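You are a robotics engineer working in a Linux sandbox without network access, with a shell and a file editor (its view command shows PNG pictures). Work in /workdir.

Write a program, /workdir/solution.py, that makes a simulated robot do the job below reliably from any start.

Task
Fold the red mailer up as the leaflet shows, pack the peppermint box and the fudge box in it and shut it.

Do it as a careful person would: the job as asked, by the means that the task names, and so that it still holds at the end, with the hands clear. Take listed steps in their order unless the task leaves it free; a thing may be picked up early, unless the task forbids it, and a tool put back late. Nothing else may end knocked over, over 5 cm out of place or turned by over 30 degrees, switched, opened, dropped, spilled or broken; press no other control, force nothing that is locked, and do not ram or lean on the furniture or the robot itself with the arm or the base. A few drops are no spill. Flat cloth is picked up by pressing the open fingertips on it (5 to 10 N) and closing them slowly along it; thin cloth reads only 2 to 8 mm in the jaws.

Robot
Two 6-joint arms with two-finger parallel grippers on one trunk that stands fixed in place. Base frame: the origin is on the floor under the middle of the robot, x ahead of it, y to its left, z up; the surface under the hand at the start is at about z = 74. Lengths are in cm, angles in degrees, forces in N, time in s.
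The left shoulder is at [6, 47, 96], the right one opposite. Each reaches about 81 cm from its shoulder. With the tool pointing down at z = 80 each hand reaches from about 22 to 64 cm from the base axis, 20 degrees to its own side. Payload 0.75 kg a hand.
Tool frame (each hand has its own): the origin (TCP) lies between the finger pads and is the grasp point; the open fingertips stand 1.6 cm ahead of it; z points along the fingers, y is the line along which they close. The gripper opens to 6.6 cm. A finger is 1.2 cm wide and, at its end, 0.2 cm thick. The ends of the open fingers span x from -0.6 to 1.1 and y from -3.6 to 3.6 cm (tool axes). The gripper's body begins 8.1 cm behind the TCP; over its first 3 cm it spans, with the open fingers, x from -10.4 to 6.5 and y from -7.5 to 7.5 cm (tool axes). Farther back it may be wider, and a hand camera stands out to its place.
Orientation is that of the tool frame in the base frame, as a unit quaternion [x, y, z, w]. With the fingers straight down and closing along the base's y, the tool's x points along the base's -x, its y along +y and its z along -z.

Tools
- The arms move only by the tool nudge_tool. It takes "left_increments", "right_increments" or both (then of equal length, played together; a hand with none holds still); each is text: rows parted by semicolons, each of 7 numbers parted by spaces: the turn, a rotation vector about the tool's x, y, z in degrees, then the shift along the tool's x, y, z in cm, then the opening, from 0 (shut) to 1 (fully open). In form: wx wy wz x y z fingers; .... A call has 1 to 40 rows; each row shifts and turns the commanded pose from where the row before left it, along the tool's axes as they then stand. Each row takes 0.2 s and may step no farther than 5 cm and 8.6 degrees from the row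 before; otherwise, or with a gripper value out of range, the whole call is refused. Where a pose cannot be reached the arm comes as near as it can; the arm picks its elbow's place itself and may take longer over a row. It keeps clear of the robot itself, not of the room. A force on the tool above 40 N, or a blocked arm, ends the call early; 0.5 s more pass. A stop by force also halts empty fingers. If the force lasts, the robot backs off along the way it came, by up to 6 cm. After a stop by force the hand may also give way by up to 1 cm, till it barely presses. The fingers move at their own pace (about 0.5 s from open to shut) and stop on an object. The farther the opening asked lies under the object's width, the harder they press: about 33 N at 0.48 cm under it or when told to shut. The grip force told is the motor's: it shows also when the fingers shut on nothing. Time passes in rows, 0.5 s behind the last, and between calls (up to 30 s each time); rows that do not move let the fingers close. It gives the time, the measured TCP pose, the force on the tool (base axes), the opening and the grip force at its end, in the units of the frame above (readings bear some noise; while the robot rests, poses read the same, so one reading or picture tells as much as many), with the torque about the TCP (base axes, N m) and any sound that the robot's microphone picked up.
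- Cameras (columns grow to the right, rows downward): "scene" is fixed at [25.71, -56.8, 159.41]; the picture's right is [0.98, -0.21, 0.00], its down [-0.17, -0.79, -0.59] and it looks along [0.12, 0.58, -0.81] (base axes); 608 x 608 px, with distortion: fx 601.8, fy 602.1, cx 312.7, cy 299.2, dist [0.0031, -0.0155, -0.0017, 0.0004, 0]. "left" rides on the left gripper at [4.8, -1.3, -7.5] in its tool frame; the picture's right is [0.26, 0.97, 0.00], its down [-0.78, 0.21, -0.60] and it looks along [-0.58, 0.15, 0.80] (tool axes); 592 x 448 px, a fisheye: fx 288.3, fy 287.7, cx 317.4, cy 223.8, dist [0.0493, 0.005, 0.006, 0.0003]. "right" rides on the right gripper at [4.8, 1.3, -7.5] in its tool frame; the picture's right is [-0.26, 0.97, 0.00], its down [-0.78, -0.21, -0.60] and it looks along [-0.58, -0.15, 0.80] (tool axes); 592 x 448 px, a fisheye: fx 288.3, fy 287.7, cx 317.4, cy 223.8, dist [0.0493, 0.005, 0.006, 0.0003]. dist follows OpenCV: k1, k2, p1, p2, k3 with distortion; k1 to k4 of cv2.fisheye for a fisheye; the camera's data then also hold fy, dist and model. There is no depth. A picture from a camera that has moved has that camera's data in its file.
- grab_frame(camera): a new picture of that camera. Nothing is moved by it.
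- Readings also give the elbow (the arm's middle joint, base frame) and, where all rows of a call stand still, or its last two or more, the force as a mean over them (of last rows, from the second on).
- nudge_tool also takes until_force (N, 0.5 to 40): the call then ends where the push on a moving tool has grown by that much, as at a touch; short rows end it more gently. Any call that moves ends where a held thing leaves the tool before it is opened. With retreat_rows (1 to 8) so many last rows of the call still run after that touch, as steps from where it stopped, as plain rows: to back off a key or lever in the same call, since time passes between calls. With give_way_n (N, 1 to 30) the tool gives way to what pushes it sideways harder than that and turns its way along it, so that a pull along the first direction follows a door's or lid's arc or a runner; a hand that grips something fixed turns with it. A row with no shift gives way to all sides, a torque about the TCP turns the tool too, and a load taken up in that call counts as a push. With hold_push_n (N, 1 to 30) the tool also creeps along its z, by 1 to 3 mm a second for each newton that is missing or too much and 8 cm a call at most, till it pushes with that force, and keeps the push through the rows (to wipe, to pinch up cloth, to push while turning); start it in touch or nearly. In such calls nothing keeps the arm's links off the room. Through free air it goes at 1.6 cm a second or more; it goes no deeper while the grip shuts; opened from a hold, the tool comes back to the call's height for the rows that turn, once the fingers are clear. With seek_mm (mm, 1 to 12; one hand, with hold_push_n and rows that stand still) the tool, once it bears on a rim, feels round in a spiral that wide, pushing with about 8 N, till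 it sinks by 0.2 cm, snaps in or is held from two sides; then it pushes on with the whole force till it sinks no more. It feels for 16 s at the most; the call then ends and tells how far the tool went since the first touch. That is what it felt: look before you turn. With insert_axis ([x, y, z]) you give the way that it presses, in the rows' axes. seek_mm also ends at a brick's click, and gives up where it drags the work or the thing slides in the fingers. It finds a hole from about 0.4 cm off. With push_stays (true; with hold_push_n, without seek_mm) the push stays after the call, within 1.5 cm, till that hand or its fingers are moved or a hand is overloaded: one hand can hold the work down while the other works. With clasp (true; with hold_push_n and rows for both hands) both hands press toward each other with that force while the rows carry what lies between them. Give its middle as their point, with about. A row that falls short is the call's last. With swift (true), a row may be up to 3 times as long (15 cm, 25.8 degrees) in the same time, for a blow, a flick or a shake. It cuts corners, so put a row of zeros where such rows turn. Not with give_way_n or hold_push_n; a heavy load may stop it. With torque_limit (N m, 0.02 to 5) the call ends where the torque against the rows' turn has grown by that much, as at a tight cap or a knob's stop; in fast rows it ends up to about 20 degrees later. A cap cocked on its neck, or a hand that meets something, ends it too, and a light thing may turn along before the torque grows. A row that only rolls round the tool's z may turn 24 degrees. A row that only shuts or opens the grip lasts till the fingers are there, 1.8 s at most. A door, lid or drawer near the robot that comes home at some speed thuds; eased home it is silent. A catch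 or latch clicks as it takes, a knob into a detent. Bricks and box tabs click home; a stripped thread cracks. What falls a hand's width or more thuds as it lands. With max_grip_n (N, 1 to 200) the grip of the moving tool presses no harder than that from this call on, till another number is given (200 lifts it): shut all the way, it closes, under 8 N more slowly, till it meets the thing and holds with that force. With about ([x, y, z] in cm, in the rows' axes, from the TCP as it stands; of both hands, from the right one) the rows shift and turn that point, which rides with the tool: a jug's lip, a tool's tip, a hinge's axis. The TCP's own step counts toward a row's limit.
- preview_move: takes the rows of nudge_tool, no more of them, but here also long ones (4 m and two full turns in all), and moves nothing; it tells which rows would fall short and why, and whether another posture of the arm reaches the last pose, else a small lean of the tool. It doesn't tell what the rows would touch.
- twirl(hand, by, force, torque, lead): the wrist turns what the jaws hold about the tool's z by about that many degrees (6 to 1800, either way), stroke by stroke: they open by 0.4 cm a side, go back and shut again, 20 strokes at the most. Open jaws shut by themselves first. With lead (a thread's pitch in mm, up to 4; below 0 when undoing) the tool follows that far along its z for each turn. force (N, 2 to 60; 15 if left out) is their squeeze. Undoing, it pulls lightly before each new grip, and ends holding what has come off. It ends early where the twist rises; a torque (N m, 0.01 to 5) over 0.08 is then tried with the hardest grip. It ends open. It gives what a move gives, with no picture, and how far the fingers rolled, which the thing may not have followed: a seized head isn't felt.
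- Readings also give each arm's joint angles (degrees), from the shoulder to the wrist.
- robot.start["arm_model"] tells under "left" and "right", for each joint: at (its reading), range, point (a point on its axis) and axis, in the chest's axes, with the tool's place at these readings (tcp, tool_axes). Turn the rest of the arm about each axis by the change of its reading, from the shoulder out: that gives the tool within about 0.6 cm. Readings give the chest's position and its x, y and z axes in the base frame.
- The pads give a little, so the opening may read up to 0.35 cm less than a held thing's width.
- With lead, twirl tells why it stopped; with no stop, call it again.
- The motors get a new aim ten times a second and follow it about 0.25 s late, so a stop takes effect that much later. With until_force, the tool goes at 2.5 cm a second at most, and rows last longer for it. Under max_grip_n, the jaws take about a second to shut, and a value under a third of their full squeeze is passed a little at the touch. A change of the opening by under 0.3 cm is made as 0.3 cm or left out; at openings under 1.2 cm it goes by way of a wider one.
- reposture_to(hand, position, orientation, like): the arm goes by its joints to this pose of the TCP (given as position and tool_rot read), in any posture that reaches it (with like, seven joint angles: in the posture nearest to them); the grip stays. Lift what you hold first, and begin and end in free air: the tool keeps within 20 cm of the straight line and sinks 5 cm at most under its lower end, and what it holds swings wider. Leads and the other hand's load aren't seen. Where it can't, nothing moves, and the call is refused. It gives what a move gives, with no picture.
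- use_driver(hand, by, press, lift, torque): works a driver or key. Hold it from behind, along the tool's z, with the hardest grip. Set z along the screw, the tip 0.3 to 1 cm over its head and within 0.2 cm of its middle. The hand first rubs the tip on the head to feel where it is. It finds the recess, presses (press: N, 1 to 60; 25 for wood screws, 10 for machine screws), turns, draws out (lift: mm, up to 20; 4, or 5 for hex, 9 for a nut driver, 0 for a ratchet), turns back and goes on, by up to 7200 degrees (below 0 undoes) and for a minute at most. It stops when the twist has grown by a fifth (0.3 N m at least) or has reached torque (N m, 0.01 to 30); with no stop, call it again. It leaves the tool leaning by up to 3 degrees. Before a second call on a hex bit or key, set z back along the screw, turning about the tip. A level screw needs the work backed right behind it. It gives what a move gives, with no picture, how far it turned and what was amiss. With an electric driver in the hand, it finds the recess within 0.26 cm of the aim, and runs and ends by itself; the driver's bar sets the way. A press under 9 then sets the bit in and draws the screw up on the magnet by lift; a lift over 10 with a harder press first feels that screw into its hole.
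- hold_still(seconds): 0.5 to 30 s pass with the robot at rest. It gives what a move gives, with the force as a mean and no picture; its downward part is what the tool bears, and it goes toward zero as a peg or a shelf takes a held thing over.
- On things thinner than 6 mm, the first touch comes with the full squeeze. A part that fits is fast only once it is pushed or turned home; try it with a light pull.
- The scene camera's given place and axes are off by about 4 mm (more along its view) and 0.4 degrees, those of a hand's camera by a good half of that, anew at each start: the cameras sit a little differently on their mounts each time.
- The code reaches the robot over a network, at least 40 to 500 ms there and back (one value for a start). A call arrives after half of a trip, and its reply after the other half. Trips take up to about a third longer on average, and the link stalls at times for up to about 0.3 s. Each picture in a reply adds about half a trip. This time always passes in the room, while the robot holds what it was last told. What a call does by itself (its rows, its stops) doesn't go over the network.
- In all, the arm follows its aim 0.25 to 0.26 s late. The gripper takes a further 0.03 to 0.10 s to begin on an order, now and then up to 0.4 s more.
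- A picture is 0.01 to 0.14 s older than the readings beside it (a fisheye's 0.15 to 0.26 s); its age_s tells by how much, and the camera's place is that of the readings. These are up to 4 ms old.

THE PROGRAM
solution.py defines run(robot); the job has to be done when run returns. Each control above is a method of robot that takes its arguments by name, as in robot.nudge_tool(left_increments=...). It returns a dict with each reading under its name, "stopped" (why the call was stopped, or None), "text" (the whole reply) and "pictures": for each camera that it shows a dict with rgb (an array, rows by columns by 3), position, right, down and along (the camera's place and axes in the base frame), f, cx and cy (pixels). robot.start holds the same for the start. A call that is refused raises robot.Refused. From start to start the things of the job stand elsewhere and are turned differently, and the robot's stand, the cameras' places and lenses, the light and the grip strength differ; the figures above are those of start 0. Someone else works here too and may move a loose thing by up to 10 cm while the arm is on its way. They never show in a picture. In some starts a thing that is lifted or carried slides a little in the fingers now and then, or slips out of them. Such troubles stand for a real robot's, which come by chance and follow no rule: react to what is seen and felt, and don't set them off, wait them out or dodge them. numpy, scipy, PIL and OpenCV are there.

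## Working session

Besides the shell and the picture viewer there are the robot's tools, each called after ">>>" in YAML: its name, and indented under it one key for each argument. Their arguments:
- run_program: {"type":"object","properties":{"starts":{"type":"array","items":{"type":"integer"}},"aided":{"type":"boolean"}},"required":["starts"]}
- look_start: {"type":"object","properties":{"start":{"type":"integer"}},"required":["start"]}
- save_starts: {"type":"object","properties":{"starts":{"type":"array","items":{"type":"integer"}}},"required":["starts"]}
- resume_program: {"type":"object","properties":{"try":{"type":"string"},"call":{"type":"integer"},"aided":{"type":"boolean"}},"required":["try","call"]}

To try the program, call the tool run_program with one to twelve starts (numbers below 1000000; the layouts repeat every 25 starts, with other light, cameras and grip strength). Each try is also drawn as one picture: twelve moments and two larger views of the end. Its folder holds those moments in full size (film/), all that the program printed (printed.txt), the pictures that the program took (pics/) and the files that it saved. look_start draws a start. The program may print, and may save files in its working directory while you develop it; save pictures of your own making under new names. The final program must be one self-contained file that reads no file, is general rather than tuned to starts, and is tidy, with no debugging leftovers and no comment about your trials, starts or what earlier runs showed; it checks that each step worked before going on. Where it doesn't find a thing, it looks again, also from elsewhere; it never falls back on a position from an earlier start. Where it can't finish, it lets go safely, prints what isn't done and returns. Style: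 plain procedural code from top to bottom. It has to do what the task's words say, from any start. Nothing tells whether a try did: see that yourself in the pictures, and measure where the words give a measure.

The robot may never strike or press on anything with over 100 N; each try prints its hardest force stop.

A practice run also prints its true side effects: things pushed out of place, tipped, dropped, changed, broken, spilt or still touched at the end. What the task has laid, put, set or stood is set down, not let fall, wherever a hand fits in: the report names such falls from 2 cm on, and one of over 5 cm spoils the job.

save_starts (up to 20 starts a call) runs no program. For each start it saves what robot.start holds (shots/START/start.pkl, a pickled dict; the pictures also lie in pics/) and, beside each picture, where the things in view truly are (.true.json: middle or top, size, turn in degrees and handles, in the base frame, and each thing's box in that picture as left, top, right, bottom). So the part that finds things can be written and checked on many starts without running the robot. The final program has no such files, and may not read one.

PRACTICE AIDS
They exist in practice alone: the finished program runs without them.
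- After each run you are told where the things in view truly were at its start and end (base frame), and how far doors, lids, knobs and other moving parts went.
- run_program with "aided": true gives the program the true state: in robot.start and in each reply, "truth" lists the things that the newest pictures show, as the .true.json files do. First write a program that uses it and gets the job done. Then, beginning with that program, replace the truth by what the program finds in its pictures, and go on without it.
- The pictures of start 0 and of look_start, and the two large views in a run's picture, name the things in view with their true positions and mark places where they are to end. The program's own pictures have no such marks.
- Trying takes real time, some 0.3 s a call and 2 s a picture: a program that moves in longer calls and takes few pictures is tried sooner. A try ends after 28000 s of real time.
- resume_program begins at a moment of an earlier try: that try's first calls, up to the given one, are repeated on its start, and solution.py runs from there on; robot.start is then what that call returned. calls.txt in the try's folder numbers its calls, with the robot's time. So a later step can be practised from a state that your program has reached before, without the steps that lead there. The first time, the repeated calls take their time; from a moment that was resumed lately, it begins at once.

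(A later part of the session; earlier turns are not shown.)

>>> run_program:
  starts: [6,14,19,20,2,9,17,15]
  aided: true

```text
start 6: the program ran to its end; ended at 738 s after 356 calls; force stops 0; side effects: post box right side is still touched; post box right inner is still touched; picture: runs/070_start6/film.png
truly, at the start (base frame, cm): red mailer middle [36.2, 6.0, 74.1], turned -99.0 degrees; peppermint box middle [55.4, 28.0, 74.8], turned 163.0 degrees; red mailer inside top [36.6, 6.0, 74.3], turned -99.0 degrees; fudge box middle [46.2, -30.6, 74.9], turned 29.0 degrees; red mailer front wall middle [27.5, 7.5, 74.1], turned to 0.0 degrees (shut 90.0, open 0.0); red mailer left front ear middle [29.6, 19.3, 74.1], turned to -0.0 degrees (shut 90.0, open 0.0); red mailer left outer wall middle [38.3, 18.9, 74.1], turned to -0.0 degrees (shut 90.0, open 0.0); red mailer left wall top middle [38.9, 22.3, 74.1], turned to 0.0 degrees (shut 90.0, open 0.0); red mailer left back ear middle [46.7, 16.4, 74.1], turned to 0.0 degrees (shut 90.0, open 0.0); red mailer back wall middle [44.9, 4.6, 74.1], turned to -0.0 degrees (shut 90.0, open 0.0); red mailer left inner wall middle [39.5, 25.7, 74.1], turned to 0.0 degrees (shut 90.0, open 0.0); red mailer right inner wall middle [32.9, -13.6, 74.1], turned to 0.0 degrees (shut 90.0, open 0.0); red mailer right wall top middle [33.5, -10.2, 74.1], turned to 0.0 degrees (shut 90.0, open 0.0); red mailer right front ear middle [25.6, -4.4, 74.1], turned to -0.0 degrees (shut 90.0, open 0.0); red mailer right outer wall middle [34.0, -6.8, 74.1], turned to -0.0 degrees (shut 90.0, open 0.0); red mailer right back ear middle [42.7, -7.2, 74.1], turned to 0.0 degrees (shut 90.0, open 0.0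)
truly, at the end (base frame, cm): red mailer middle [37.4, -1.9, 74.1], turned -98.0 degrees; peppermint box middle [55.4, 28.0, 74.8], turned 163.0 degrees; red mailer inside top [37.8, -2.0, 74.3], turned -98.0 degrees; fudge box middle [49.0, -41.4, 74.9], turned 80.0 degrees; red mailer right inner wall middle [36.1, -11.0, 77.4], turned to 94.9 degrees (shut 90.0, open 0.0); red mailer right outer wall middle [36.0, -11.6, 77.3], turned to 90.0 degrees (shut 90.0, open 0.0); red mailer right wall top middle [36.0, -11.3, 80.5], turned to 85.6 degrees (shut 90.0, open 0.0); red mailer right front ear middle [32.9, -10.9, 77.2], turned to 89.6 degrees (shut 90.0, open 0.0); red mailer right back ear middle [39.2, -11.8, 77.2], turned to 89.6 degrees (shut 90.0, open 0.0); red mailer right lid wing middle [41.7, -13.7, 86.0], turned to 0.1 degrees (shut 90.0, open 0.0); red mailer front wall middle [31.8, -1.1, 77.3], turned to 90.2 degrees (shut 90.0, open 0.0); red mailer back wall middle [43.1, -2.7, 77.3], turned to 88.5 degrees (shut 90.0, open 0.0); red mailer left lid wing middle [44.9, 8.1, 86.0], turned to 0.8 degrees (shut 90.0, open 0.0); red mailer left front ear middle [35.6, 7.5, 77.2], turned to 100.0 degrees (shut 90.0, open 0.0); red mailer lid middle [43.3, -2.8, 85.9], turned to -0.1 degrees (shut 90.0, open 0.0); red mailer left wall top middle [39.8, 14.4, 74.2], turned to 0.2 degrees (shut 90.0, open 0.0)
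truly, parts that move: red mailer front wall turns from 90 (shut) to 0 (open) degrees: 0 at the start, 0 to 145.8 on the way, 90.2 at the end; red mailer left front ear turns from 90 (shut) to 0 (open) degrees: -0 at the start, -21.7 to 172 on the way, 100 at the end; red mailer left outer wall turns from 90 (shut) to 0 (open) degrees: -0 at the start, -0 to 4.5 on the way, 0.6 at the end; red mailer left wall top turns from 90 (shut) to 0 (open) degrees: 0 at the start, 0 to 0.2 on the way, 0.2 at the end; red mailer left back ear turns from 90 (shut) to 0 (open) degrees: 0 at the start, 0 to 172 on the way, 91.3 at the end; red mailer back wall turns from 90 (shut) to 0 (open) degrees: -0 at the start, -0 to 88.7 on the way, 88.5 at the end; red mailer left inner wall turns from 90 (shut) to 0 (open) degrees: 0 at the start, 0 to 0.1 on the way, 0.1 at the end; red mailer right inner wall turns from 90 (shut) to 0 (open) degrees: 0 at the start, 0 to 107.6 on the way, 94.9 at the end

start 14: the program ran to its end; ended at 695 s after 320 calls; force stops 0; side effects: post box right side is still touched; post box right inner is still touched; picture: runs/070_start14/film.png
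truly, at the start (base frame, cm): red mailer middle [31.3, -9.8, 74.1], turned -97.0 degrees; peppermint box middle [42.7, 34.6, 74.8], turned -171.0 degrees; red mailer inside top [31.7, -9.8, 74.3], turned -97.0 degrees; fudge box middle [36.5, -45.9, 74.9], turned -171.0 degrees; red mailer left wall top middle [33.1, 6.6, 74.1], turned to 0.0 degrees (shut 90.0, open 0.0); red mailer left outer wall middle [32.8, 3.1, 74.1], turned to -0.0 degrees (shut 90.0, open 0.0); red mailer left inner wall middle [33.5, 10.0, 74.1], turned to 0.0 degrees (shut 90.0, open 0.0); red mailer left back ear middle [41.2, 1.2, 74.1], turned to 0.0 degrees (shut 90.0, open 0.0); red mailer left front ear middle [24.0, 3.1, 74.1], turned to -0.0 degrees (shut 90.0, open 0.0); red mailer left lid wing middle [49.9, -0.8, 74.1], turned to 0.0 degrees (shut 90.0, open 0.0); red mailer back wall middle [40.0, -10.8, 74.1], turned to -0.0 degrees (shut 90.0, open 0.0); red mailer front wall middle [22.6, -8.8, 74.1], turned to 0.0 degrees (shut 90.0, open 0.0); red mailer right back ear middle [38.5, -22.7, 74.1], turned to 0.0 degrees (shut 90.0, open 0.0); red mailer right outer wall middle [29.8, -22.7, 74.1], turned to -0.0 degrees (shut 90.0, open 0.0); red mailer right wall top middle [29.4, -26.2, 74.1], turned to 0.0 degrees (shut 90.0, open 0.0); red mailer lid middle [48.6, -11.8, 74.1], turned to -0.0 degrees (shut 90.0, open 0.0)
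truly, at the end (base frame, cm): red mailer middle [37.6, -2.0, 74.1], turned -98.0 degrees; peppermint box middle [48.6, 41.6, 74.8], turned 83.0 degrees; red mailer inside top [38.0, -2.0, 74.3], turned -98.0 degrees; fudge box middle [36.5, -45.9, 74.9], turned -171.0 degrees; red mailer right inner wall middle [36.3, -11.1, 77.3], turned to 90.2 degrees (shut 90.0, open 0.0); red mailer right outer wall middle [36.2, -11.7, 77.3], turned to 90.0 degrees (shut 90.0, open 0.0); red mailer right wall top middle [36.3, -11.4, 80.4], turned to 90.2 degrees (shut 90.0, open 0.0); red mailer right front ear middle [33.2, -11.0, 77.2], turned to 89.6 degrees (shut 90.0, open 0.0); red mailer right back ear middle [39.5, -11.8, 77.3], turned to 89.6 degrees (shut 90.0, open 0.0); red mailer right lid wing middle [42.2, -13.7, 86.0], turned to 0.1 degrees (shut 90.0, open 0.0); red mailer front wall middle [32.0, -1.2, 77.3], turned to 89.9 degrees (shut 90.0, open 0.0); red mailer back wall middle [43.3, -2.8, 77.3], turned to 87.7 degrees (shut 90.0, open 0.0); red mailer left lid wing middle [45.1, 8.1, 86.0], turned to 0.9 degrees (shut 90.0, open 0.0); red mailer left front ear middle [35.6, 7.4, 77.2], turned to 99.9 degrees (shut 90.0, open 0.0); red mailer lid middle [43.7, -2.8, 85.9], turned to -0.3 degrees (shut 90.0, open 0.0); red mailer left wall top middle [39.8, 14.4, 74.2], turned to 0.3 degrees (shut 90.0, open 0.0)
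truly, parts that move: red mailer left wall top turns from 90 (shut) to 0 (open) degrees: 0 at the start, 0 to 0.5 on the way, 0.3 at the end; red mailer left outer wall turns from 90 (shut) to 0 (open) degrees: -0 at the start, -0 to 4.4 on the way, 0.5 at the end; red mailer left inner wall turns from 90 (shut) to 0 (open) degrees: 0 at the start, 0 to 0.3 on the way, 0.2 at the end; red mailer left back ear turns from 90 (shut) to 0 (open) degrees: 0 at the start, 0 to 172 on the way, 92.2 at the end; red mailer left front ear turns from 90 (shut) to 0 (open) degrees: -0 at the start, -18.8 to 172 on the way, 99.9 at the end; red mailer left lid wing turns from 90 (shut) to 0 (open) degrees: 0 at the start, 0 to 1.1 on the way, 0.9 at the end; red mailer back wall turns from 90 (shut) to 0 (open) degrees: -0 at the start, -0.4 to 88.7 on the way, 87.7 at the end; red mailer front wall turns from 90 (shut) to 0 (open) degrees: 0 at the start, 0 to 144.7 on the way, 89.9 at the end

start 19: the program ran to its end; ended at 663 s after 346 calls; force stops 0; side effects: post box right side is still touched; post box right inner is still touched; picture: runs/070_start19/film.png
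truly, at the start (base frame, cm): red mailer middle [31.6, 7.1, 74.1], turned -109.0 degrees; peppermint box middle [38.3, 47.4, 74.8], turned -6.0 degrees; red mailer inside top [31.9, 7.0, 74.3], turned -109.0 degrees; fudge box middle [43.9, -38.4, 74.9], turned 65.0 degrees; red mailer left wall top middle [36.9, 22.7, 74.1], turned to 0.0 degrees (shut 90.0, open 0.0); red mailer left outer wall middle [35.8, 19.4, 74.1], turned to -0.0 degrees (shut 90.0, open 0.0); red mailer left inner wall middle [38.1, 26.0, 74.1], turned to 0.0 degrees (shut 90.0, open 0.0); red mailer left front ear middle [27.3, 21.3, 74.1], turned to -0.0 degrees (shut 90.0, open 0.0); red mailer left back ear middle [43.7, 15.7, 74.1], turned to 0.0 degrees (shut 90.0, open 0.0); red mailer right outer wall middle [27.3, -5.1, 74.1], turned to -0.0 degrees (shut 90.0, open 0.0); red mailer right wall top middle [26.2, -8.4, 74.1], turned to 0.0 degrees (shut 90.0, open 0.0); red mailer right inner wall middle [25.1, -11.7, 74.1], turned to 0.0 degrees (shut 90.0, open 0.0); red mailer right back ear middle [35.8, -7.0, 74.1], turned to 0.0 degrees (shut 90.0, open 0.0); red mailer right front ear middle [19.5, -1.4, 74.1], turned to -0.0 degrees (shut 90.0, open 0.0); red mailer front wall middle [23.3, 10.0, 74.1], turned to 0.0 degrees (shut 90.0, open 0.0); red mailer back wall middle [39.9, 4.3, 74.1], turned to -0.0 degrees (shut 90.0, open 0.0)
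truly, at the end (base frame, cm): red mailer middle [37.9, -2.2, 74.1], turned -100.0 degrees; peppermint box middle [38.3, 47.4, 74.8], turned -6.0 degrees; red mailer inside top [38.3, -2.3, 74.3], turned -100.0 degrees; fudge box middle [43.9, -38.4, 74.9], turned 65.0 degrees; red mailer right inner wall middle [36.3, -11.2, 77.4], turned to 94.3 degrees (shut 90.0, open 0.0); red mailer right outer wall middle [36.2, -11.9, 77.3], turned to 89.7 degrees (shut 90.0, open 0.0); red mailer right wall top middle [36.3, -11.6, 80.5], turned to 86.2 degrees (shut 90.0, open 0.0); red mailer right front ear middle [33.2, -11.0, 77.2], turned to 89.5 degrees (shut 90.0, open 0.0); red mailer right back ear middle [39.4, -12.1, 77.2], turned to 89.5 degrees (shut 90.0, open 0.0); red mailer right lid wing middle [41.8, -14.1, 86.0], turned to 0.1 degrees (shut 90.0, open 0.0); red mailer front wall middle [32.3, -1.2, 77.3], turned to 90.2 degrees (shut 90.0, open 0.0); red mailer back wall middle [43.5, -3.2, 77.3], turned to 88.9 degrees (shut 90.0, open 0.0); red mailer left lid wing middle [45.6, 7.7, 86.0], turned to 0.4 degrees (shut 90.0, open 0.0); red mailer left front ear middle [36.3, 7.3, 77.2], turned to 99.7 degrees (shut 90.0, open 0.0); red mailer lid middle [43.7, -3.2, 85.9], turned to -0.1 degrees (shut 90.0, open 0.0); red mailer left wall top middle [40.7, 14.1, 74.2], turned to 0.1 degrees (shut 90.0, open 0.0)
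truly, parts that move: red mailer left wall top turns from 90 (shut) to 0 (open) degrees: 0 at the start, 0 to 0.2 on the way, 0.1 at the end; red mailer left outer wall turns from 90 (shut) to 0 (open) degrees: -0 at the start, -0 to 4.3 on the way, 0.5 at the end; red mailer left inner wall turns from 90 (shut) to 0 (open) degrees: 0 at the start, 0 to 0 on the way, -0 at the end; red mailer left front ear turns from 90 (shut) to 0 (open) degrees: -0 at the start, -27.1 to 172 on the way, 99.7 at the end; red mailer left back ear turns from 90 (shut) to 0 (open) degrees: 0 at the start, 0 to 172 on the way, 88.7 at the end; red mailer right outer wall turns from 90 (shut) to 0 (open) degrees: -0 at the start, -0 to 90.5 on the way, 89.7 at the end; red mailer right wall top turns from 90 (shut) to 0 (open) degrees: 0 at the start, 0 to 98.8 on the way, 86.2 at the end; red mailer right inner wall turns from 90 (shut) to 0 (open) degrees: 0 at the start, 0 to 109.3 on the way, 94.3 at the end

start 20: the program ran to its end; ended at 677 s after 347 calls; force stops 0; side effects: post box right side is still touched; post box right inner is still touched; picture: runs/070_start20/film.png
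truly, at the start (base frame, cm): red mailer middle [29.0, -4.7, 74.1], turned -75.0 degrees; peppermint box middle [33.4, 33.4, 74.8], turned 53.0 degrees; red mailer inside top [29.4, -4.6, 74.3], turned -75.0 degrees; fudge box middle [29.1, -46.6, 74.9], turned 76.0 degrees; red mailer left back ear middle [34.3, 9.1, 74.1], turned to 0.0 degrees (shut 90.0, open 0.0); red mailer left outer wall middle [25.7, 7.9, 74.1], turned to -0.0 degrees (shut 90.0, open 0.0); red mailer left wall top middle [24.8, 11.2, 74.1], turned to 0.0 degrees (shut 90.0, open 0.0); red mailer left lid wing middle [43.1, 10.4, 74.1], turned to 0.0 degrees (shut 90.0, open 0.0); red mailer right inner wall middle [34.1, -24.0, 74.1], turned to 0.0 degrees (shut 90.0, open 0.0); red mailer left inner wall middle [23.9, 14.5, 74.1], turned to 0.0 degrees (shut 90.0, open 0.0); red mailer right wall top middle [33.2, -20.7, 74.1], turned to 0.0 degrees (shut 90.0, open 0.0); red mailer back wall middle [37.5, -2.5, 74.1], turned to -0.0 degrees (shut 90.0, open 0.0); red mailer right outer wall middle [32.3, -17.3, 74.1], turned to -0.0 degrees (shut 90.0, open 0.0); red mailer right back ear middle [40.4, -14.1, 74.1], turned to 0.0 degrees (shut 90.0, open 0.0); red mailer lid middle [45.9, -0.3, 74.1], turned to -0.0 degrees (shut 90.0, open 0.0); red mailer left front ear middle [17.6, 4.7, 74.1], turned to -0.0 degrees (shut 90.0, open 0.0)
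truly, at the end (base frame, cm): red mailer middle [37.6, -2.4, 74.2], turned -99.0 degrees; peppermint box middle [48.7, 41.2, 74.8], turned -74.0 degrees; red mailer inside top [38.0, -2.5, 74.3], turned -99.0 degrees; red mailer right inner wall middle [36.3, -11.5, 77.4], turned to 97.6 degrees (shut 90.0, open 0.0); red mailer right outer wall middle [36.2, -12.2, 77.3], turned to 89.7 degrees (shut 90.0, open 0.0); red mailer right wall top middle [36.2, -11.8, 80.5], turned to 82.8 degrees (shut 90.0, open 0.0); red mailer right front ear middle [33.1, -11.3, 77.2], turned to 89.5 degrees (shut 90.0, open 0.0); red mailer right back ear middle [39.5, -12.3, 77.3], turned to 89.5 degrees (shut 90.0, open 0.0); red mailer right lid wing middle [42.1, -14.3, 86.0], turned to 0.1 degrees (shut 90.0, open 0.0); red mailer front wall middle [32.0, -1.6, 77.3], turned to 89.7 degrees (shut 90.0, open 0.0); red mailer back wall middle [43.4, -3.3, 77.3], turned to 87.4 degrees (shut 90.0, open 0.0); red mailer left lid wing middle [45.4, 7.6, 86.0], turned to 0.6 degrees (shut 90.0, open 0.0); red mailer left front ear middle [35.8, 7.0, 77.2], turned to 100.4 degrees (shut 90.0, open 0.0); red mailer lid middle [43.8, -3.3, 85.9], turned to -0.4 degrees (shut 90.0, open 0.0); red mailer left wall top middle [40.1, 13.9, 74.2], turned to 1.0 degrees (shut 90.0, open 0.0); red mailer left back ear middle [42.3, 6.4, 77.3], turned to 90.9 degrees (shut 90.0, open 0.0)
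truly, parts that move: red mailer left back ear turns from 90 (shut) to 0 (open) degrees: 0 at the start, 0 to 171.5 on the way, 90.9 at the end; red mailer left outer wall turns from 90 (shut) to 0 (open) degrees: -0 at the start, -0 to 2.5 on the way, 0.6 at the end; red mailer left wall top turns from 90 (shut) to 0 (open) degrees: 0 at the start, 0 to 1.3 on the way, 1 at the end; red mailer left lid wing turns from 90 (shut) to 0 (open) degrees: 0 at the start, 0 to 0.7 on the way, 0.6 at the end; red mailer right inner wall turns from 90 (shut) to 0 (open) degrees: 0 at the start, 0 to 110.8 on the way, 97.6 at the end; red mailer left inner wall turns from 90 (shut) to 0 (open) degrees: 0 at the start, 0 to 0.1 on the way, 0.1 at the end; red mailer right wall top turns from 90 (shut) to 0 (open) degrees: 0 at the start, 0 to 82.8 on the way, 82.8 at the end; red mailer back wall turns from 90 (shut) to 0 (open) degrees: -0 at the start, -0 to 88.3 on the way, 87.4 at the end

start 2: the program ran to its end; ended at 699 s after 348 calls; force stops 0; side effects: post box right side is still touched; post box right inner is still touched; picture: runs/070_start2/film.png
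truly, at the start (base frame, cm): red mailer middle [32.2, -0.3, 74.1], turned -82.0 degrees; peppermint box middle [49.8, 35.8, 74.8], turned 2.0 degrees; red mailer inside top [32.6, -0.2, 74.3], turned -82.0 degrees; fudge box middle [32.8, -33.4, 74.9], turned -76.0 degrees; red mailer right inner wall middle [35.1, -20.0, 74.1], turned to 0.0 degrees (shut 90.0, open 0.0); red mailer right wall top middle [34.6, -16.6, 74.1], turned to 0.0 degrees (shut 90.0, open 0.0); red mailer right outer wall middle [34.1, -13.1, 74.1], turned to -0.0 degrees (shut 90.0, open 0.0); red mailer right back ear middle [42.5, -10.9, 74.1], turned to 0.0 degrees (shut 90.0, open 0.0); red mailer right front ear middle [25.4, -13.4, 74.1], turned to -0.0 degrees (shut 90.0, open 0.0); red mailer left back ear middle [39.1, 12.9, 74.1], turned to 0.0 degrees (shut 90.0, open 0.0); red mailer left inner wall middle [29.3, 19.4, 74.1], turned to 0.0 degrees (shut 90.0, open 0.0); red mailer left wall top middle [29.8, 16.1, 74.1], turned to 0.0 degrees (shut 90.0, open 0.0); red mailer left outer wall middle [30.3, 12.6, 74.1], turned to -0.0 degrees (shut 90.0, open 0.0); red mailer right lid wing middle [51.1, -8.6, 74.1], turned to 0.0 degrees (shut 90.0, open 0.0); red mailer left lid wing middle [47.9, 13.2, 74.1], turned to 0.0 degrees (shut 90.0, open 0.0); red mailer back wall middle [40.9, 1.0, 74.1], turned to -0.0 degrees (shut 90.0, open 0.0)
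truly, at the end (base frame, cm): red mailer middle [38.2, -2.4, 74.1], turned -100.0 degrees; peppermint box middle [49.8, 35.8, 74.8], turned 2.0 degrees; red mailer inside top [38.6, -2.5, 74.3], turned -100.0 degrees; fudge box middle [49.0, -42.7, 74.9], turned -82.0 degrees; red mailer right inner wall middle [36.6, -11.5, 77.4], turned to 97.6 degrees (shut 90.0, open 0.0); red mailer right outer wall middle [36.5, -12.1, 77.3], turned to 89.8 degrees (shut 90.0, open 0.0); red mailer right wall top middle [36.6, -11.8, 80.5], turned to 82.9 degrees (shut 90.0, open 0.0); red mailer right front ear middle [33.5, -11.3, 77.2], turned to 89.5 degrees (shut 90.0, open 0.0); red mailer right back ear middle [39.9, -12.4, 77.3], turned to 89.5 degrees (shut 90.0, open 0.0); red mailer right lid wing middle [42.6, -14.4, 86.0], turned to 0.1 degrees (shut 90.0, open 0.0); red mailer front wall middle [32.6, -1.5, 77.3], turned to 90.3 degrees (shut 90.0, open 0.0); red mailer back wall middle [43.9, -3.4, 77.3], turned to 86.2 degrees (shut 90.0, open 0.0); red mailer left lid wing middle [46.4, 7.3, 86.0], turned to 0.1 degrees (shut 90.0, open 0.0); red mailer left front ear middle [36.6, 7.0, 77.2], turned to 99.5 degrees (shut 90.0, open 0.0); red mailer lid middle [44.5, -3.5, 85.9], turned to -0.1 degrees (shut 90.0, open 0.0); red mailer left wall top middle [40.9, 13.8, 74.2], turned to 0.0 degrees (shut 90.0, open 0.0)
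truly, parts that move: red mailer right inner wall turns from 90 (shut) to 0 (open) degrees: 0 at the start, 0 to 109.7 on the way, 97.6 at the end; red mailer right wall top turns from 90 (shut) to 0 (open) degrees: 0 at the start, 0 to 95.9 on the way, 82.9 at the end; red mailer right outer wall turns from 90 (shut) to 0 (open) degrees: -0 at the start, -0 to 91.2 on the way, 89.8 at the end; red mailer right back ear turns from 90 (shut) to 0 (open) degrees: 0 at the start, -0.1 to 172 on the way, 89.5 at the end; red mailer right front ear turns from 90 (shut) to 0 (open) degrees: -0 at the start, -23.5 to 172 on the way, 89.5 at the end; red mailer left back ear turns from 90 (shut) to 0 (open) degrees: 0 at the start, 0 to 170.1 on the way, 89.7 at the end; red mailer left inner wall turns from 90 (shut) to 0 (open) degrees: 0 at the start, 0 to 0 on the way, -0 at the end; red mailer left wall top turns from 90 (shut) to 0 (open) degrees: 0 at the start, 0 to 0 on the way, 0 at the end

start 9: the program ran to its end; ended at 931 s after 423 calls; force stops 10, the hardest at 50 N; side effects: none; picture: runs/070_start9/film.png
truly, at the start (base frame, cm): red mailer middle [31.9, 6.9, 74.1], turned -83.0 degrees; peppermint box middle [38.8, 36.2, 74.8], turned 104.0 degrees; red mailer inside top [32.3, 6.9, 74.3], turned -83.0 degrees; fudge box middle [29.4, -35.4, 74.9], turned -71.0 degrees; red mailer right inner wall middle [34.3, -12.9, 74.1], turned to 0.0 degrees (shut 90.0, open 0.0); red mailer right wall top middle [33.9, -9.5, 74.1], turned to 0.0 degrees (shut 90.0, open 0.0); red mailer right back ear middle [41.9, -4.0, 74.1], turned to 0.0 degrees (shut 90.0, open 0.0); red mailer right outer wall middle [33.5, -6.1, 74.1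], turned to -0.0 degrees (shut 90.0, open 0.0); red mailer right lid wing middle [50.6, -2.0, 74.1], turned to 0.0 degrees (shut 90.0, open 0.0); red mailer right front ear middle [24.7, -6.1, 74.1], turned to -0.0 degrees (shut 90.0, open 0.0); red mailer left back ear middle [39.1, 19.8, 74.1], turned to 0.0 degrees (shut 90.0, open 0.0); red mailer back wall middle [40.7, 7.9, 74.1], turned to -0.0 degrees (shut 90.0, open 0.0); red mailer left inner wall middle [29.6, 26.6, 74.1], turned to 0.0 degrees (shut 90.0, open 0.0); red mailer left wall top middle [30.0, 23.2, 74.1], turned to 0.0 degrees (shut 90.0, open 0.0); red mailer left lid wing middle [48.0, 19.9, 74.1], turned to 0.0 degrees (shut 90.0, open 0.0); red mailer left outer wall middle [30.4, 19.8, 74.1], turned to -0.0 degrees (shut 90.0, open 0.0)
truly, at the end (base frame, cm): red mailer middle [35.7, 3.9, 74.1], turned -78.0 degrees; peppermint box middle [48.5, 42.4, 74.8], turned -83.0 degrees; red mailer inside top [36.1, 4.0, 74.3], turned -78.0 degrees; fudge box middle [49.7, -41.3, 74.9], turned 97.0 degrees; red mailer left inner wall middle [31.5, 23.4, 74.2], turned to 0.1 degrees (shut 90.0, open 0.0); red mailer left wall top middle [32.2, 20.0, 74.2], turned to 0.2 degrees (shut 90.0, open 0.0); red mailer left front ear middle [26.4, 14.1, 76.9], turned to -4.8 degrees (shut 90.0, open 0.0); red mailer left outer wall middle [33.0, 16.6, 74.2], turned to 0.5 degrees (shut 90.0, open 0.0); red mailer left lid wing middle [47.2, 17.7, 82.4], turned to 0.5 degrees (shut 90.0, open 0.0); red mailer left back ear middle [39.7, 14.3, 78.0], turned to 93.3 degrees (shut 90.0, open 0.0); red mailer right wall top middle [38.5, -9.0, 79.9], turned to 10.4 degrees (shut 90.0, open 0.0); red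 mailer right inner wall middle [38.1, -7.0, 82.4], turned to 65.2 degrees (shut 90.0, open 0.0); red mailer right front ear middle [33.4, -6.0, 77.8], turned to 97.5 degrees (shut 90.0, open 0.0); red mailer right outer wall middle [38.1, -7.3, 76.9], turned to 58.7 degrees (shut 90.0, open 0.0); red mailer front wall middle [29.1, 2.5, 77.1], turned to 69.4 degrees (shut 90.0, open 0.0); red mailer lid middle [49.5, 6.9, 82.4], turned to -0.5 degrees (shut 90.0, open 0.0)
truly, parts that move: red mailer right inner wall turns from 90 (shut) to 0 (open) degrees: 0 at the start, 0 to 117.4 on the way, 65.2 at the end; red mailer right wall top turns from 90 (shut) to 0 (open) degrees: 0 at the start, 0 to 24.4 on the way, 10.4 at the end; red mailer right back ear turns from 90 (shut) to 0 (open) degrees: 0 at the start, -0.1 to 172 on the way, 96.7 at the end; red mailer right outer wall turns from 90 (shut) to 0 (open) degrees: -0 at the start, -0 to 104 on the way, 58.7 at the end; red mailer right lid wing turns from 90 (shut) to 0 (open) degrees: 0 at the start, 0 to 0.1 on the way, 0.1 at the end; red mailer right front ear turns from 90 (shut) to 0 (open) degrees: -0 at the start, -18.2 to 172 on the way, 97.5 at the end; red mailer left back ear turns from 90 (shut) to 0 (open) degrees: 0 at the start, -0.1 to 172 on the way, 93.3 at the end; red mailer back wall turns from 90 (shut) to 0 (open) degrees: -0 at the start, -0 to 88.5 on the way, 44.4 at the end
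Hindered: an arm was blocked.
Hindered: an arm was blocked.
Hindered: an arm was blocked.
Hindered: an arm was blocked.
Hindered: an arm was blocked.
Hindered: an arm was blocked.
Hindered: an arm was blocked.
Hindered: an arm was blocked.
Hindered: an arm was blocked.
Hindered: an arm was blocked.

start 17: the program ran to its end; ended at 902 s after 443 calls; force stops 5, the hardest at 48 N; side effects: none; picture: runs/070_start17/film.png
truly, at the start (base frame, cm): red mailer middle [32.5, -5.6, 74.1], turned -109.0 degrees; peppermint box middle [37.2, 38.3, 74.8], turned 143.0 degrees; red mailer inside top [32.9, -5.8, 74.3], turned -109.0 degrees; fudge box middle [34.6, -39.0, 74.9], turned 150.0 degrees; red mailer right back ear middle [36.7, -19.8, 74.1], turned to 0.0 degrees (shut 90.0, open 0.0); red mailer right outer wall middle [28.1, -17.9, 74.1], turned to -0.0 degrees (shut 90.0, open 0.0); red mailer right wall top middle [27.0, -21.2, 74.1], turned to 0.0 degrees (shut 90.0, open 0.0); red mailer right lid wing middle [45.3, -21.9, 74.1], turned to 0.0 degrees (shut 90.0, open 0.0); red mailer right inner wall middle [25.8, -24.4, 74.1], turned to 0.0 degrees (shut 90.0, open 0.0); red mailer left wall top middle [38.0, 9.9, 74.1], turned to 0.0 degrees (shut 90.0, open 0.0); red mailer left inner wall middle [39.1, 13.1, 74.1], turned to 0.0 degrees (shut 90.0, open 0.0); red mailer left outer wall middle [36.8, 6.6, 74.1], turned to -0.0 degrees (shut 90.0, open 0.0); red mailer left front ear middle [28.3, 8.6, 74.1], turned to -0.0 degrees (shut 90.0, open 0.0); red mailer back wall middle [40.8, -8.6, 74.1], turned to -0.0 degrees (shut 90.0, open 0.0); red mailer lid middle [48.9, -11.4, 74.1], turned to -0.0 degrees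 (shut 90.0, open 0.0); red mailer right front ear middle [20.3, -14.1, 74.1], turned to -0.0 degrees (shut 90.0, open 0.0)
truly, at the end (base frame, cm): red mailer middle [35.0, 7.5, 74.1], turned -94.0 degrees; peppermint box middle [37.2, 38.3, 74.8], turned 143.0 degrees; red mailer inside top [35.4, 7.5, 74.3], turned -94.0 degrees; fudge box middle [34.6, -39.0, 74.9], turned 150.0 degrees; red mailer left front ear middle [29.3, 19.9, 77.0], turned to -8.6 degrees (shut 90.0, open 0.0); red mailer left inner wall middle [36.5, 27.3, 74.2], turned to -0.0 degrees (shut 90.0, open 0.0); red mailer left wall top middle [36.2, 23.9, 74.2], turned to 0.1 degrees (shut 90.0, open 0.0); red mailer left outer wall middle [36.0, 20.5, 74.2], turned to 0.4 degrees (shut 90.0, open 0.0); red mailer left back ear middle [41.8, 16.1, 78.0], turned to 100.0 degrees (shut 90.0, open 0.0); red mailer left lid wing middle [50.0, 17.5, 82.3], turned to 0.3 degrees (shut 90.0, open 0.0); red mailer right inner wall middle [33.9, -8.0, 82.0], turned to -32.2 degrees (shut 90.0, open 0.0); red mailer front wall middle [28.8, 7.9, 77.2], turned to 78.6 degrees (shut 90.0, open 0.0); red mailer right wall top middle [34.0, -6.8, 78.9], turned to 52.9 degrees (shut 90.0, open 0.0); red mailer right outer wall middle [34.2, -4.6, 76.4], turned to 44.3 degrees (shut 90.0, open 0.0); red mailer back wall middle [43.0, 6.9, 76.3], turned to 43.7 degrees (shut 90.0, open 0.0); red mailer lid middle [49.2, 6.5, 82.3], turned to -0.2 degrees (shut 90.0, open 0.0)
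truly, parts that move: red mailer right back ear turns from 90 (shut) to 0 (open) degrees: 0 at the start, -0.1 to 172 on the way, 100.1 at the end; red mailer right outer wall turns from 90 (shut) to 0 (open) degrees: -0 at the start, -0 to 90.8 on the way, 44.3 at the end; red mailer right wall top turns from 90 (shut) to 0 (open) degrees: 0 at the start, 0 to 92 on the way, 52.9 at the end; red mailer right lid wing turns from 90 (shut) to 0 (open) degrees: 0 at the start, 0 to 0.2 on the way, 0.1 at the end; red mailer right inner wall turns from 90 (shut) to 0 (open) degrees: 0 at the start, -77.8 to 13 on the way, -32.2 at the end; red mailer left wall top turns from 90 (shut) to 0 (open) degrees: 0 at the start, 0 to 0.3 on the way, 0.1 at the end; red mailer left inner wall turns from 90 (shut) to 0 (open) degrees: 0 at the start, 0 to 0.1 on the way, -0 at the end; red mailer left outer wall turns from 90 (shut) to 0 (open) degrees: -0 at the start, -0 to 4.6 on the way, 0.4 at the end
Hindered: an arm was blocked.
Hindered: an arm was blocked.
Hindered: an arm was blocked.
Hindered: an arm was blocked.
Hindered: the right arm cannot take the posture needed.
Hindered: the right arm cannot take the posture needed.
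Hindered: an arm was blocked.

start 15: the program ran to its end; ended at 682 s after 337 calls; force stops 0; side effects: post box right side is still touched; post box right inner is still touched; picture: runs/070_start15/film.png
truly, at the start (base frame, cm): red mailer middle [35.5, -8.2, 74.1], turned -69.0 degrees; peppermint box middle [45.2, 34.8, 74.8], turned -130.0 degrees; red mailer inside top [35.9, -8.1, 74.3], turned -69.0 degrees; fudge box middle [52.9, -36.2, 74.9], turned 13.0 degrees; red mailer right outer wall middle [40.2, -20.3, 74.1], turned to -0.0 degrees (shut 90.0, open 0.0); red mailer right wall top middle [41.5, -23.6, 74.1], turned to 0.0 degrees (shut 90.0, open 0.0); red mailer right front ear middle [31.8, -22.5, 74.1], turned to -0.0 degrees (shut 90.0, open 0.0); red mailer right back ear middle [47.9, -16.2, 74.1], turned to 0.0 degrees (shut 90.0, open 0.0); red mailer right inner wall middle [42.8, -26.8, 74.1], turned to 0.0 degrees (shut 90.0, open 0.0); red mailer front wall middle [27.3, -11.4, 74.1], turned to 0.0 degrees (shut 90.0, open 0.0); red mailer back wall middle [43.7, -5.0, 74.1], turned to -0.0 degrees (shut 90.0, open 0.0); red mailer right lid wing middle [55.8, -12.1, 74.1], turned to 0.0 degrees (shut 90.0, open 0.0); red mailer left wall top middle [29.5, 7.1, 74.1], turned to 0.0 degrees (shut 90.0, open 0.0); red mailer left inner wall middle [28.2, 10.3, 74.1], turned to 0.0 degrees (shut 90.0, open 0.0); red mailer lid middle [51.8, -1.8, 74.1], turned to -0.0 degrees (shut 90.0, open 0.0); red mailer left outer wall middle [30.8, 3.9, 74.1], turned to -0.0 degrees (shut 90.0, open 0.0)
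truly, at the end (base frame, cm): red mailer middle [37.6, -2.3, 74.1], turned -99.0 degrees; peppermint box middle [49.0, 41.3, 74.8], turned 111.0 degrees; red mailer inside top [38.0, -2.4, 74.3], turned -99.0 degrees; fudge box middle [52.9, -36.2, 74.9], turned 13.0 degrees; red mailer right inner wall middle [36.1, -11.4, 77.4], turned to 92.7 degrees (shut 90.0, open 0.0); red mailer right outer wall middle [36.0, -12.0, 77.3], turned to 90.0 degrees (shut 90.0, open 0.0); red mailer right wall top middle [36.1, -11.7, 80.5], turned to 87.8 degrees (shut 90.0, open 0.0); red mailer right front ear middle [33.0, -11.2, 77.2], turned to 89.6 degrees (shut 90.0, open 0.0); red mailer right back ear middle [39.3, -12.2, 77.3], turned to 89.5 degrees (shut 90.0, open 0.0); red mailer right lid wing middle [41.9, -14.2, 86.0], turned to 0.1 degrees (shut 90.0, open 0.0); red mailer front wall middle [32.0, -1.4, 77.3], turned to 90.0 degrees (shut 90.0, open 0.0); red mailer back wall middle [43.3, -3.2, 77.3], turned to 87.5 degrees (shut 90.0, open 0.0); red mailer left lid wing middle [45.5, 7.6, 86.0], turned to 0.1 degrees (shut 90.0, open 0.0); red mailer left front ear middle [35.9, 7.1, 77.2], turned to 100.0 degrees (shut 90.0, open 0.0); red mailer lid middle [43.7, -3.3, 85.9], turned to -0.5 degrees (shut 90.0, open 0.0); red mailer left wall top middle [40.3, 14.0, 74.2], turned to 0.0 degrees (shut 90.0, open 0.0)
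truly, parts that move: red mailer right outer wall turns from 90 (shut) to 0 (open) degrees: -0 at the start, -0 to 90.6 on the way, 90 at the end; red mailer right wall top turns from 90 (shut) to 0 (open) degrees: 0 at the start, 0 to 94.7 on the way, 87.8 at the end; red mailer right front ear turns from 90 (shut) to 0 (open) degrees: -0 at the start, -19 to 172 on the way, 89.6 at the end; red mailer right back ear turns from 90 (shut) to 0 (open) degrees: 0 at the start, -0.1 to 172 on the way, 89.5 at the end; red mailer right inner wall turns from 90 (shut) to 0 (open) degrees: 0 at the start, 0 to 108.8 on the way, 92.7 at the end; red mailer front wall turns from 90 (shut) to 0 (open) degrees: 0 at the start, 0 to 144.8 on the way, 90 at the end; red mailer back wall turns from 90 (shut) to 0 (open) degrees: -0 at the start, -0.2 to 88.8 on the way, 87.5 at the end; red mailer right lid wing turns from 90 (shut) to 0 (open) degrees: 0 at the start, 0 to 0.1 on the way, 0.1 at the end
```

```bash
cd /workdir && for s in 9 17; do echo "### $s"; awk '/^held/{f=1} f' runs/070_start$s/log.txt | cut -c1-215 | head -36; done
```

```text
### 9
held M(1.1,-0.1,0.1,y1,t0) B=10 F=144 lbe=100 lfe=-18 rbe=90 rfe=-18 |l -1.8,1.0,2.2 e0.2,-0.1,-0.2 f12 w0.19 |r 4.8,-34.8,12.6 e0.1,-0.0,0.8 f5 
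held M(1.3,-0.2,0.1,y0,t0) B=15 F=144 lbe=100 lfe=-18 rbe=90 rfe=-18 |l -1.6,0.9,2.2 e0.1,-0.0,0.0 f12 w0.18 |r 4.8,-34.8,12.8 e0.2,-0.0,1.0 f2 
carried M(-0.2,0.4,0.3,y1,t1) B=20 F=86 lbe=100 lfe=-7 rbe=90 rfe=-7 |l -5.7,1.5,3.7 e0.1,0.1,-0.5 f20 w0.18 |r -1.3,-31.0,12.8 e0.2,-0.0,1.1 f2 
== front done, call 212, t=461 M(-0.4,0.4,0.1,y1,t0) B=21 F=88 lbe=100 lfe=-7 rbe=90 rfe=-7 |l -5.8,1.3,3.5 e0.0,-0.0,-0.0 f14 w0.18 |r -1.3,-31.1,12.9 e0.2,-0.0,1.1 f1 
fit 0.77 [35.8  2.  10. ] M(-0.1,0.3,y1) F=91/88 B=24/21
swept M(-0.0,0.4,0.1,y3,t0) B=21 F=88 lbe=100 lfe=-7 rbe=90 rfe=140 |l -5.4,1.2,3.5 e0.2,-0.1,-0.0 f9 w0.19 |r -5.1,-6.8,3.6 e0.3,-0.3,0.6 f15 
clamped M(0.1,0.5,0.1,y3,t0) B=21 F=88 lbe=100 lfe=-7 rbe=90 rfe=172 |l -5.4,1.2,3.5 e0.3,-0.1,-0.0 f9 w0.19 |r -5.2,-6.6,3.6 e0.3,-0.1,0.6 f3 w0.66 
fit 0.91 [35.9  2.4 12.4] M(-0.2,0.2,y1) F=91/89 B=22/21
pinched M(-0.2,0.2,0.1,y1,t0) B=21 F=89 lbe=90 rbe=90 rfe=172 |l 7.6,9.5,4.2 e-0.1,0.0,-0.2 f6 w0.18 |r -5.7,-6.7,3.6 e0.3,-0.1,0.6 f2 w0.66 
lifted M(-0.4,0.3,0.2,y2,t0) B=22 F=89 lbe=90 rbe=90 rfe=172 |l 7.3,9.7,4.2 e0.1,0.2,-0.5 f28 w0.18 |r -5.7,-6.7,3.6 e0.2,-0.1,0.6 f3 w0.65 
back upright M(-0.4,0.3,0.1,y2,t0) B=80 F=89 lbe=90 lfe=-7 rbe=90 rfe=172 |l 3.1,9.7,4.0 e0.4,0.2,0.3 f9 w0.18 |r -5.7,-6.7,3.6 e0.2,-0.1,0.6 f3 w0.65 
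fit 0.92 [35.4  2.2 13.1] M(0.1,0.4,y1) F=86/84 B=80/80
== back done, call 244, t=512 M(0.0,0.3,0.1,y-0,t0) B=88 F=84 lbe=91 lfe=-7 rfe=104 |l 3.3,9.5,3.6 e0.4,0.0,0.3 f8 w0.18 |r -4.9,-15.2,13.2 e-0.5,-0.1,0.2 f11 w6.36 
fit 0.90 [35.4  2.1 12.2] M(-0.1,0.4,y1) F=86/84 B=88/88
seen (0, 0, 0) M(-0.1,0.4,0.1,y1,t0) B=88 F=84 lbe=91 lfe=-7 rbe=90 rfe=104 |l 3.1,9.7,3.6 e0.4,0.0,0.3 f8 w0.18 |r -6.1,-13.1,16.0 e-0.2,-0.1,0.0 f8 w6.36 
under M(-0.5,0.4,0.5,y2,t2) B=47 F=83 lbe=88 lfe=-7 lo=2 rfe=103 ri=2 ro=4 rt=2 |l 3.0,10.0,3.5 e0.3,0.1,-0.0 f14 w0.19 |r -2.5,-19.7,2.5 e-0.5,-0.1,-1.1 f9 
pushed M(-0.7,0.0,0.4,y1,t1) B=46 F=83 lbe=91 lfe=-7 lo=1 rbe=95 rfe=121 ri=11 ro=93 rt=14 |l 3.0,9.4,3.6 e0.3,-0.2,0.3 f10 w0.18 |r -2.3,-6.2,11.9 e-0.1,0.1,0.1 f17 
fit 0.64 [35.3  2.  10. ] M(-0.6,0.1,y3) F=86/83 B=88/47
seen (48, 5, 3) M(-0.6,0.1,0.1,y3,t0) B=47 F=83 lbe=91 lfe=-7 rfe=104 ri=1 ro=51 rt=1 |l 2.8,9.6,3.5 e0.3,-0.3,0.2 f6 w0.18 |r -5.4,-12.8,15.5 e-0.1,0.2,-0.5 f7 
ODD 268 {'stops so far': '1, the hardest at 45 N', 'stopped in row 5 (right hand)': 'the force on the tool passed its limit at 45 N (the readings are from after the stop); the commanded pose is now the measured one'
RETRY roll_side an arm was blocked
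ODD 269 {'stops so far': '1, the hardest at 45 N'}
ODD 270 {'stops so far': '1, the hardest at 45 N'}
ODD 271 {'stops so far': '1, the hardest at 45 N'}
ODD 272 {'stops so far': '1, the hardest at 45 N'}
fit 0.51 [35.6  1.9 12.9] M(-0.2,0.6,y1) F=86/80 B=88/47 rt=36/10 ri=72/43
RETRY fit 0.5102040816326531
seen (52, 36, 72) M(0.0,0.5,0.2,y4,t0) B=47 F=80 lbe=91 lfe=-7 rfe=104 ri=43 rt=10 |l 3.1,10.0,3.5 e0.0,-0.0,0.0 f0 w0.18 |r -5.6,-12.7,16.0 e0.4,0.3,-0.0 f15 
ODD 276 {'stops so far': '1, the hardest at 45 N'}
ODD 277 {'stops so far': '1, the hardest at 45 N'}
ODD 278 {'stops so far': '1, the hardest at 45 N'}
upright M(0.0,0.5,0.2,y4,t0) B=47 F=80 lbe=91 lfe=-7 rbe=95 rfe=106 ri=63 ro=93 rt=11 |l 3.1,10.0,3.5 e0.0,-0.0,0.0 f1 w0.18 |r 1.5,-7.7,7.0 e0.6,0.1,0.5 f16 
ODD 280 {'stops so far': '2, the hardest at 50 N', 'stopped in row 25 (right hand)': 'the force on the tool passed its limit at 50 N (the readings are from after the stop); the commanded pose is now the measured one
RETRY roll_side_again an arm was blocked
ODD 281 {'stops so far': '2, the hardest at 50 N'}
ODD 282 {'stops so far': '2, the hardest at 50 N'}
### 17
held M(0.9,-0.6,0.1,y-1,t0) B=14 F=145 lbe=100 lfe=-21 rbe=91 rfe=-21 |l -2.0,1.1,2.3 e0.2,-0.1,-0.1 f15 w0.20 |r 3.3,-36.4,12.1 e0.2,-0.3,0.3 f4 
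held M(1.0,-0.7,0.1,y-1,t0) B=18 F=145 lbe=100 lfe=-20 rbe=91 rfe=-20 |l -2.0,1.1,2.4 e0.0,-0.1,0.1 f7 w0.20 |r 3.3,-36.4,12.2 e0.3,-0.3,0.5 f2 
carried M(0.5,-0.4,0.2,y-1,t0) B=26 F=88 lbe=100 lfe=-9 rbe=91 rfe=-9 |l -5.6,1.4,4.0 e0.2,0.0,0.0 f16 w0.20 |r -2.8,-32.6,12.2 e0.3,-0.3,0.5 f1 
== front done, call 180, t=396 M(0.3,-0.9,0.1,y0,t0) B=26 F=88 lbe=100 lfe=-9 rbe=91 rfe=-9 |l -5.9,0.8,4.0 e0.0,-0.0,-0.0 f11 w0.20 |r -2.8,-32.6,12.2 e0.3,-0.3,0.5 f1 
fit 0.83 [36.   1.3 10. ] M(0.4,-0.2,y-0) F=89/88 B=29/26
swept M(0.5,-0.2,0.1,y-0,t0) B=26 F=88 lbe=100 lfe=-9 rbe=91 rfe=143 |l -5.7,1.4,4.0 e0.1,-0.1,-0.0 f8 w0.20 |r -5.5,-6.8,3.0 e-0.0,-0.3,-0.0 f13 
clamped M(0.4,-0.3,0.1,y-0,t0) B=26 F=88 lbe=100 lfe=-9 rbe=91 rfe=172 |l -5.8,1.3,4.0 e0.0,-0.2,-0.0 f8 w0.20 |r -5.5,-6.6,3.0 e-0.0,-0.1,0.0 f7 w0.72 
fit 0.91 [35.8  1.4 11.5] M(0.3,-0.3,y-0) F=89/89 B=25/26
pinched M(0.2,-0.3,0.2,y-0,t0) B=26 F=89 lbe=90 rbe=91 rfe=172 |l 7.4,9.6,4.2 e-0.2,0.1,-0.3 f15 w0.20 |r -5.5,-6.6,3.0 e-0.1,-0.1,0.0 f2 w0.68 
lifted M(0.2,-0.3,0.3,y-0,t1) B=25 F=91 lbe=91 rbe=91 rfe=172 |l 7.3,9.6,4.5 e0.1,0.1,-0.2 f7 w0.20 |r -5.5,-6.6,3.0 e-0.1,-0.1,0.0 f2 w0.68 
back upright M(0.1,-0.3,0.2,y-0,t1) B=83 F=91 lbe=90 lfe=-9 rbe=91 rfe=172 |l 2.9,9.5,4.0 e0.2,0.0,0.3 f6 w0.20 |r -5.6,-6.6,3.0 e-0.2,-0.1,-0.0 f1 w0.68 
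fit 0.93 [35.3  1.3 11.5] M(0.4,-0.3,y-1) F=87/84 B=83/84
== back done, call 213, t=447 M(0.3,-0.4,0.2,y-2,t1) B=88 F=84 lbe=91 lfe=-9 rfe=104 |l 3.0,9.3,3.8 e0.1,-0.2,0.4 f5 w0.20 |r -4.7,-15.4,13.2 e-0.3,-0.2,0.2 f10 
fit 0.94 [35.3  1.2 10.8] M(0.3,-0.2,y-1) F=87/84 B=88/88
seen (0, 0, 0) M(0.3,-0.2,0.2,y-1,t0) B=88 F=84 lbe=90 lfe=-9 rbe=91 rfe=104 |l 2.9,9.6,3.7 e0.1,-0.1,0.3 f4 w0.20 |r -5.9,-12.9,16.0 e-0.1,0.0,0.0 f7 
under M(0.2,-0.1,1.2,y-1,t5) B=86 lbe=91 lfe=-9 lo=5 rfe=104 ri=1 ro=3 rt=1 |l 2.9,9.8,4.1 e0.1,-0.2,0.5 f12 w0.20 |r -2.0,-19.7,3.7 e-0.0,-0.1,0.0 f9 
pushed M(0.0,-0.2,0.3,y-3,t1) B=87 lbe=94 lfe=-9 rbe=91 rfe=104 ri=10 ro=90 rt=12 |l 3.0,9.3,3.9 e0.3,-0.4,0.4 f12 w0.20 |r -2.5,-6.5,11.5 e-0.2,-0.3,-0.3 f14 
fit 0.86 [34.8  1.1  7.4] M(0.3,-0.2,y-0) F=87/84 B=88/88
seen (22, 2, 1) M(0.3,-0.2,0.2,y-0,t0) B=88 F=84 lbe=94 lfe=-9 ri=1 rt=1 |l 2.9,9.4,3.8 e0.3,-0.5,0.3 f4 w0.20 |r -4.9,-13.0,16.2 e-0.2,0.2,0.2 f9 
under M(0.5,0.1,1.1,y1,t5) B=86 lbe=93 lfe=-9 lo=5 rfe=104 ri=1 ro=49 rt=1 |l 2.8,10.0,4.1 e0.2,-0.2,0.5 f12 w0.20 |r -2.2,-19.6,3.7 e-0.2,-0.0,0.0 f9 
pushed M(-0.6,0.5,0.4,y-6,t1) B=86 lbe=100 lfe=-9 lo=1 rbe=100 rfe=103 ri=13 ro=91 rt=31 |l 3.0,9.4,4.0 e0.3,-0.5,0.5 f8 w0.20 |r -2.6,-6.3,11.4 e-0.3,-0.0,-0.3 f14 
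fit 0.83 [34.2 -1.1  1.3] M(-0.1,2.6,y-0) F=87/84 B=88/86 rt=36/15 ri=72/1
seen (52, 36, 72) M(-0.1,2.6,0.2,y-0,t1) B=86 F=84 lbe=100 lfe=-9 ri=1 rt=15 |l 2.6,11.8,3.9 e0.4,-0.5,0.4 f4 w0.20 |r -4.3,-11.5,15.8 e-0.4,-0.1,-0.2 f10 
upright M(-0.1,2.6,0.2,y-0,t0) B=87 lbe=100 lfe=-9 rbe=100 rfe=103 ro=57 rt=14 |l 2.6,11.8,3.8 e0.3,-0.5,0.3 f2 w0.20 |r 0.7,-8.0,6.1 e-0.2,-0.2,-0.4 f12 
rolled M(0.4,3.5,0.2,y-0,t0) B=87 lbe=103 lfe=-9 rbe=80 rfe=103 ro=37 rt=49 |l 3.1,12.5,3.8 e0.8,0.2,0.3 f7 w0.20 |r 0.7,-9.0,2.8 e0.7,-0.3,1.3 f34 w4.76 
drawn M(0.4,3.5,0.1,y-0,t0) B=86 lbe=103 lfe=-9 rbe=79 rfe=103 ro=36 rt=48 |l 3.1,12.5,3.8 e0.9,0.3,0.4 f6 w0.20 |r 0.8,-9.0,2.8 e0.8,0.2,1.6 f15 w4.72 
pinched g12 M(0.4,3.5,0.1,y-0,t0) B=86 lbe=103 lfe=-9 rbe=79 rfe=103 ri=1 ro=35 rt=47 |l 3.1,12.5,3.8 e0.9,0.3,0.4 f8 w0.20 |r 0.8,-9.1,2.8 e0.8,0.4,1.6 f11 w4.76 
stroked 0 M(0.4,3.4,0.1,y-0,t0) B=85 lbe=102 lfe=-9 rbe=78 rfe=103 ri=2 ro=35 rt=46 |l 3.1,12.5,3.8 e0.9,0.2,0.4 f7 w0.20 |r 0.6,-9.2,2.8 e-0.1,-0.1,-0.0 f5 w4.72 
stroked 0 M(0.3,3.3,0.1,y-0,t0) B=85 lbe=102 lfe=-9 rbe=76 rfe=103 ri=3 ro=29 rt=52 |l 3.1,12.4,3.8 e0.9,0.2,0.4 f6 w0.20 |r 0.5,-9.5,2.1 e-0.2,-0.3,-0.7 f15 w4.80 
stroked 0 M(0.2,3.3,0.1,y-1,t0) B=85 lbe=102 lfe=-9 rbe=67 rfe=106 ri=3 ro=17 rt=64 |l 3.1,12.3,3.8 e0.8,0.1,0.4 f5 w0.20 |r 0.0,-10.2,0.8 e-0.4,-0.7,-1.3 f18 w4.64 
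stroked 0 M(0.2,3.3,0.1,y-1,t0) B=86 lbe=102 lfe=-9 rbe=66 rfe=105 ri=2 ro=17 rt=67 |l 3.0,12.3,3.8 e0.8,0.1,0.4 f6 w0.20 |r 0.0,-10.2,0.8 e-0.0,-0.0,-0.0 f30 w4.60 
ODD 277 {'stopped in row 3 (right hand)': 'the held thing left the tool; the commanded pose is now the measured one'}
released M(0.1,3.2,0.5,y-1,t2) B=80 lbe=102 lfe=-9 lo=2 rbe=64 rfe=104 ri=3 ro=25 rt=54 |l 3.3,12.4,4.1 e0.0,0.0,0.0 f2 w0.20 |r -0.2,-10.6,2.7 e0.0,0.0,0.0 f6 
fit 0.85 [34.   0.4  1.2] M(0.4,1.7,y-1) F=87/84 B=88/80 ri=72/1
seen (52, 36, 72) M(0.4,1.7,0.4,y-1,t1) B=80 F=84 lbe=102 lfe=-9 lo=1 ri=1 rt=38 |l 3.6,10.9,4.1 e0.0,-0.1,0.0 f2 w0.20 |r -5.6,-14.1,16.4 e0.2,0.4,0.4 f12 
upright M(0.6,2.1,0.1,y-1,t0) B=80 lbe=103 lfe=-9 rbe=84 rfe=103 ri=1 ro=69 rt=38 |l 3.8,11.2,4.1 e0.3,0.2,0.0 f5 w0.20 |r 1.6,-7.6,7.5 e0.7,0.2,1.0 f21 
```

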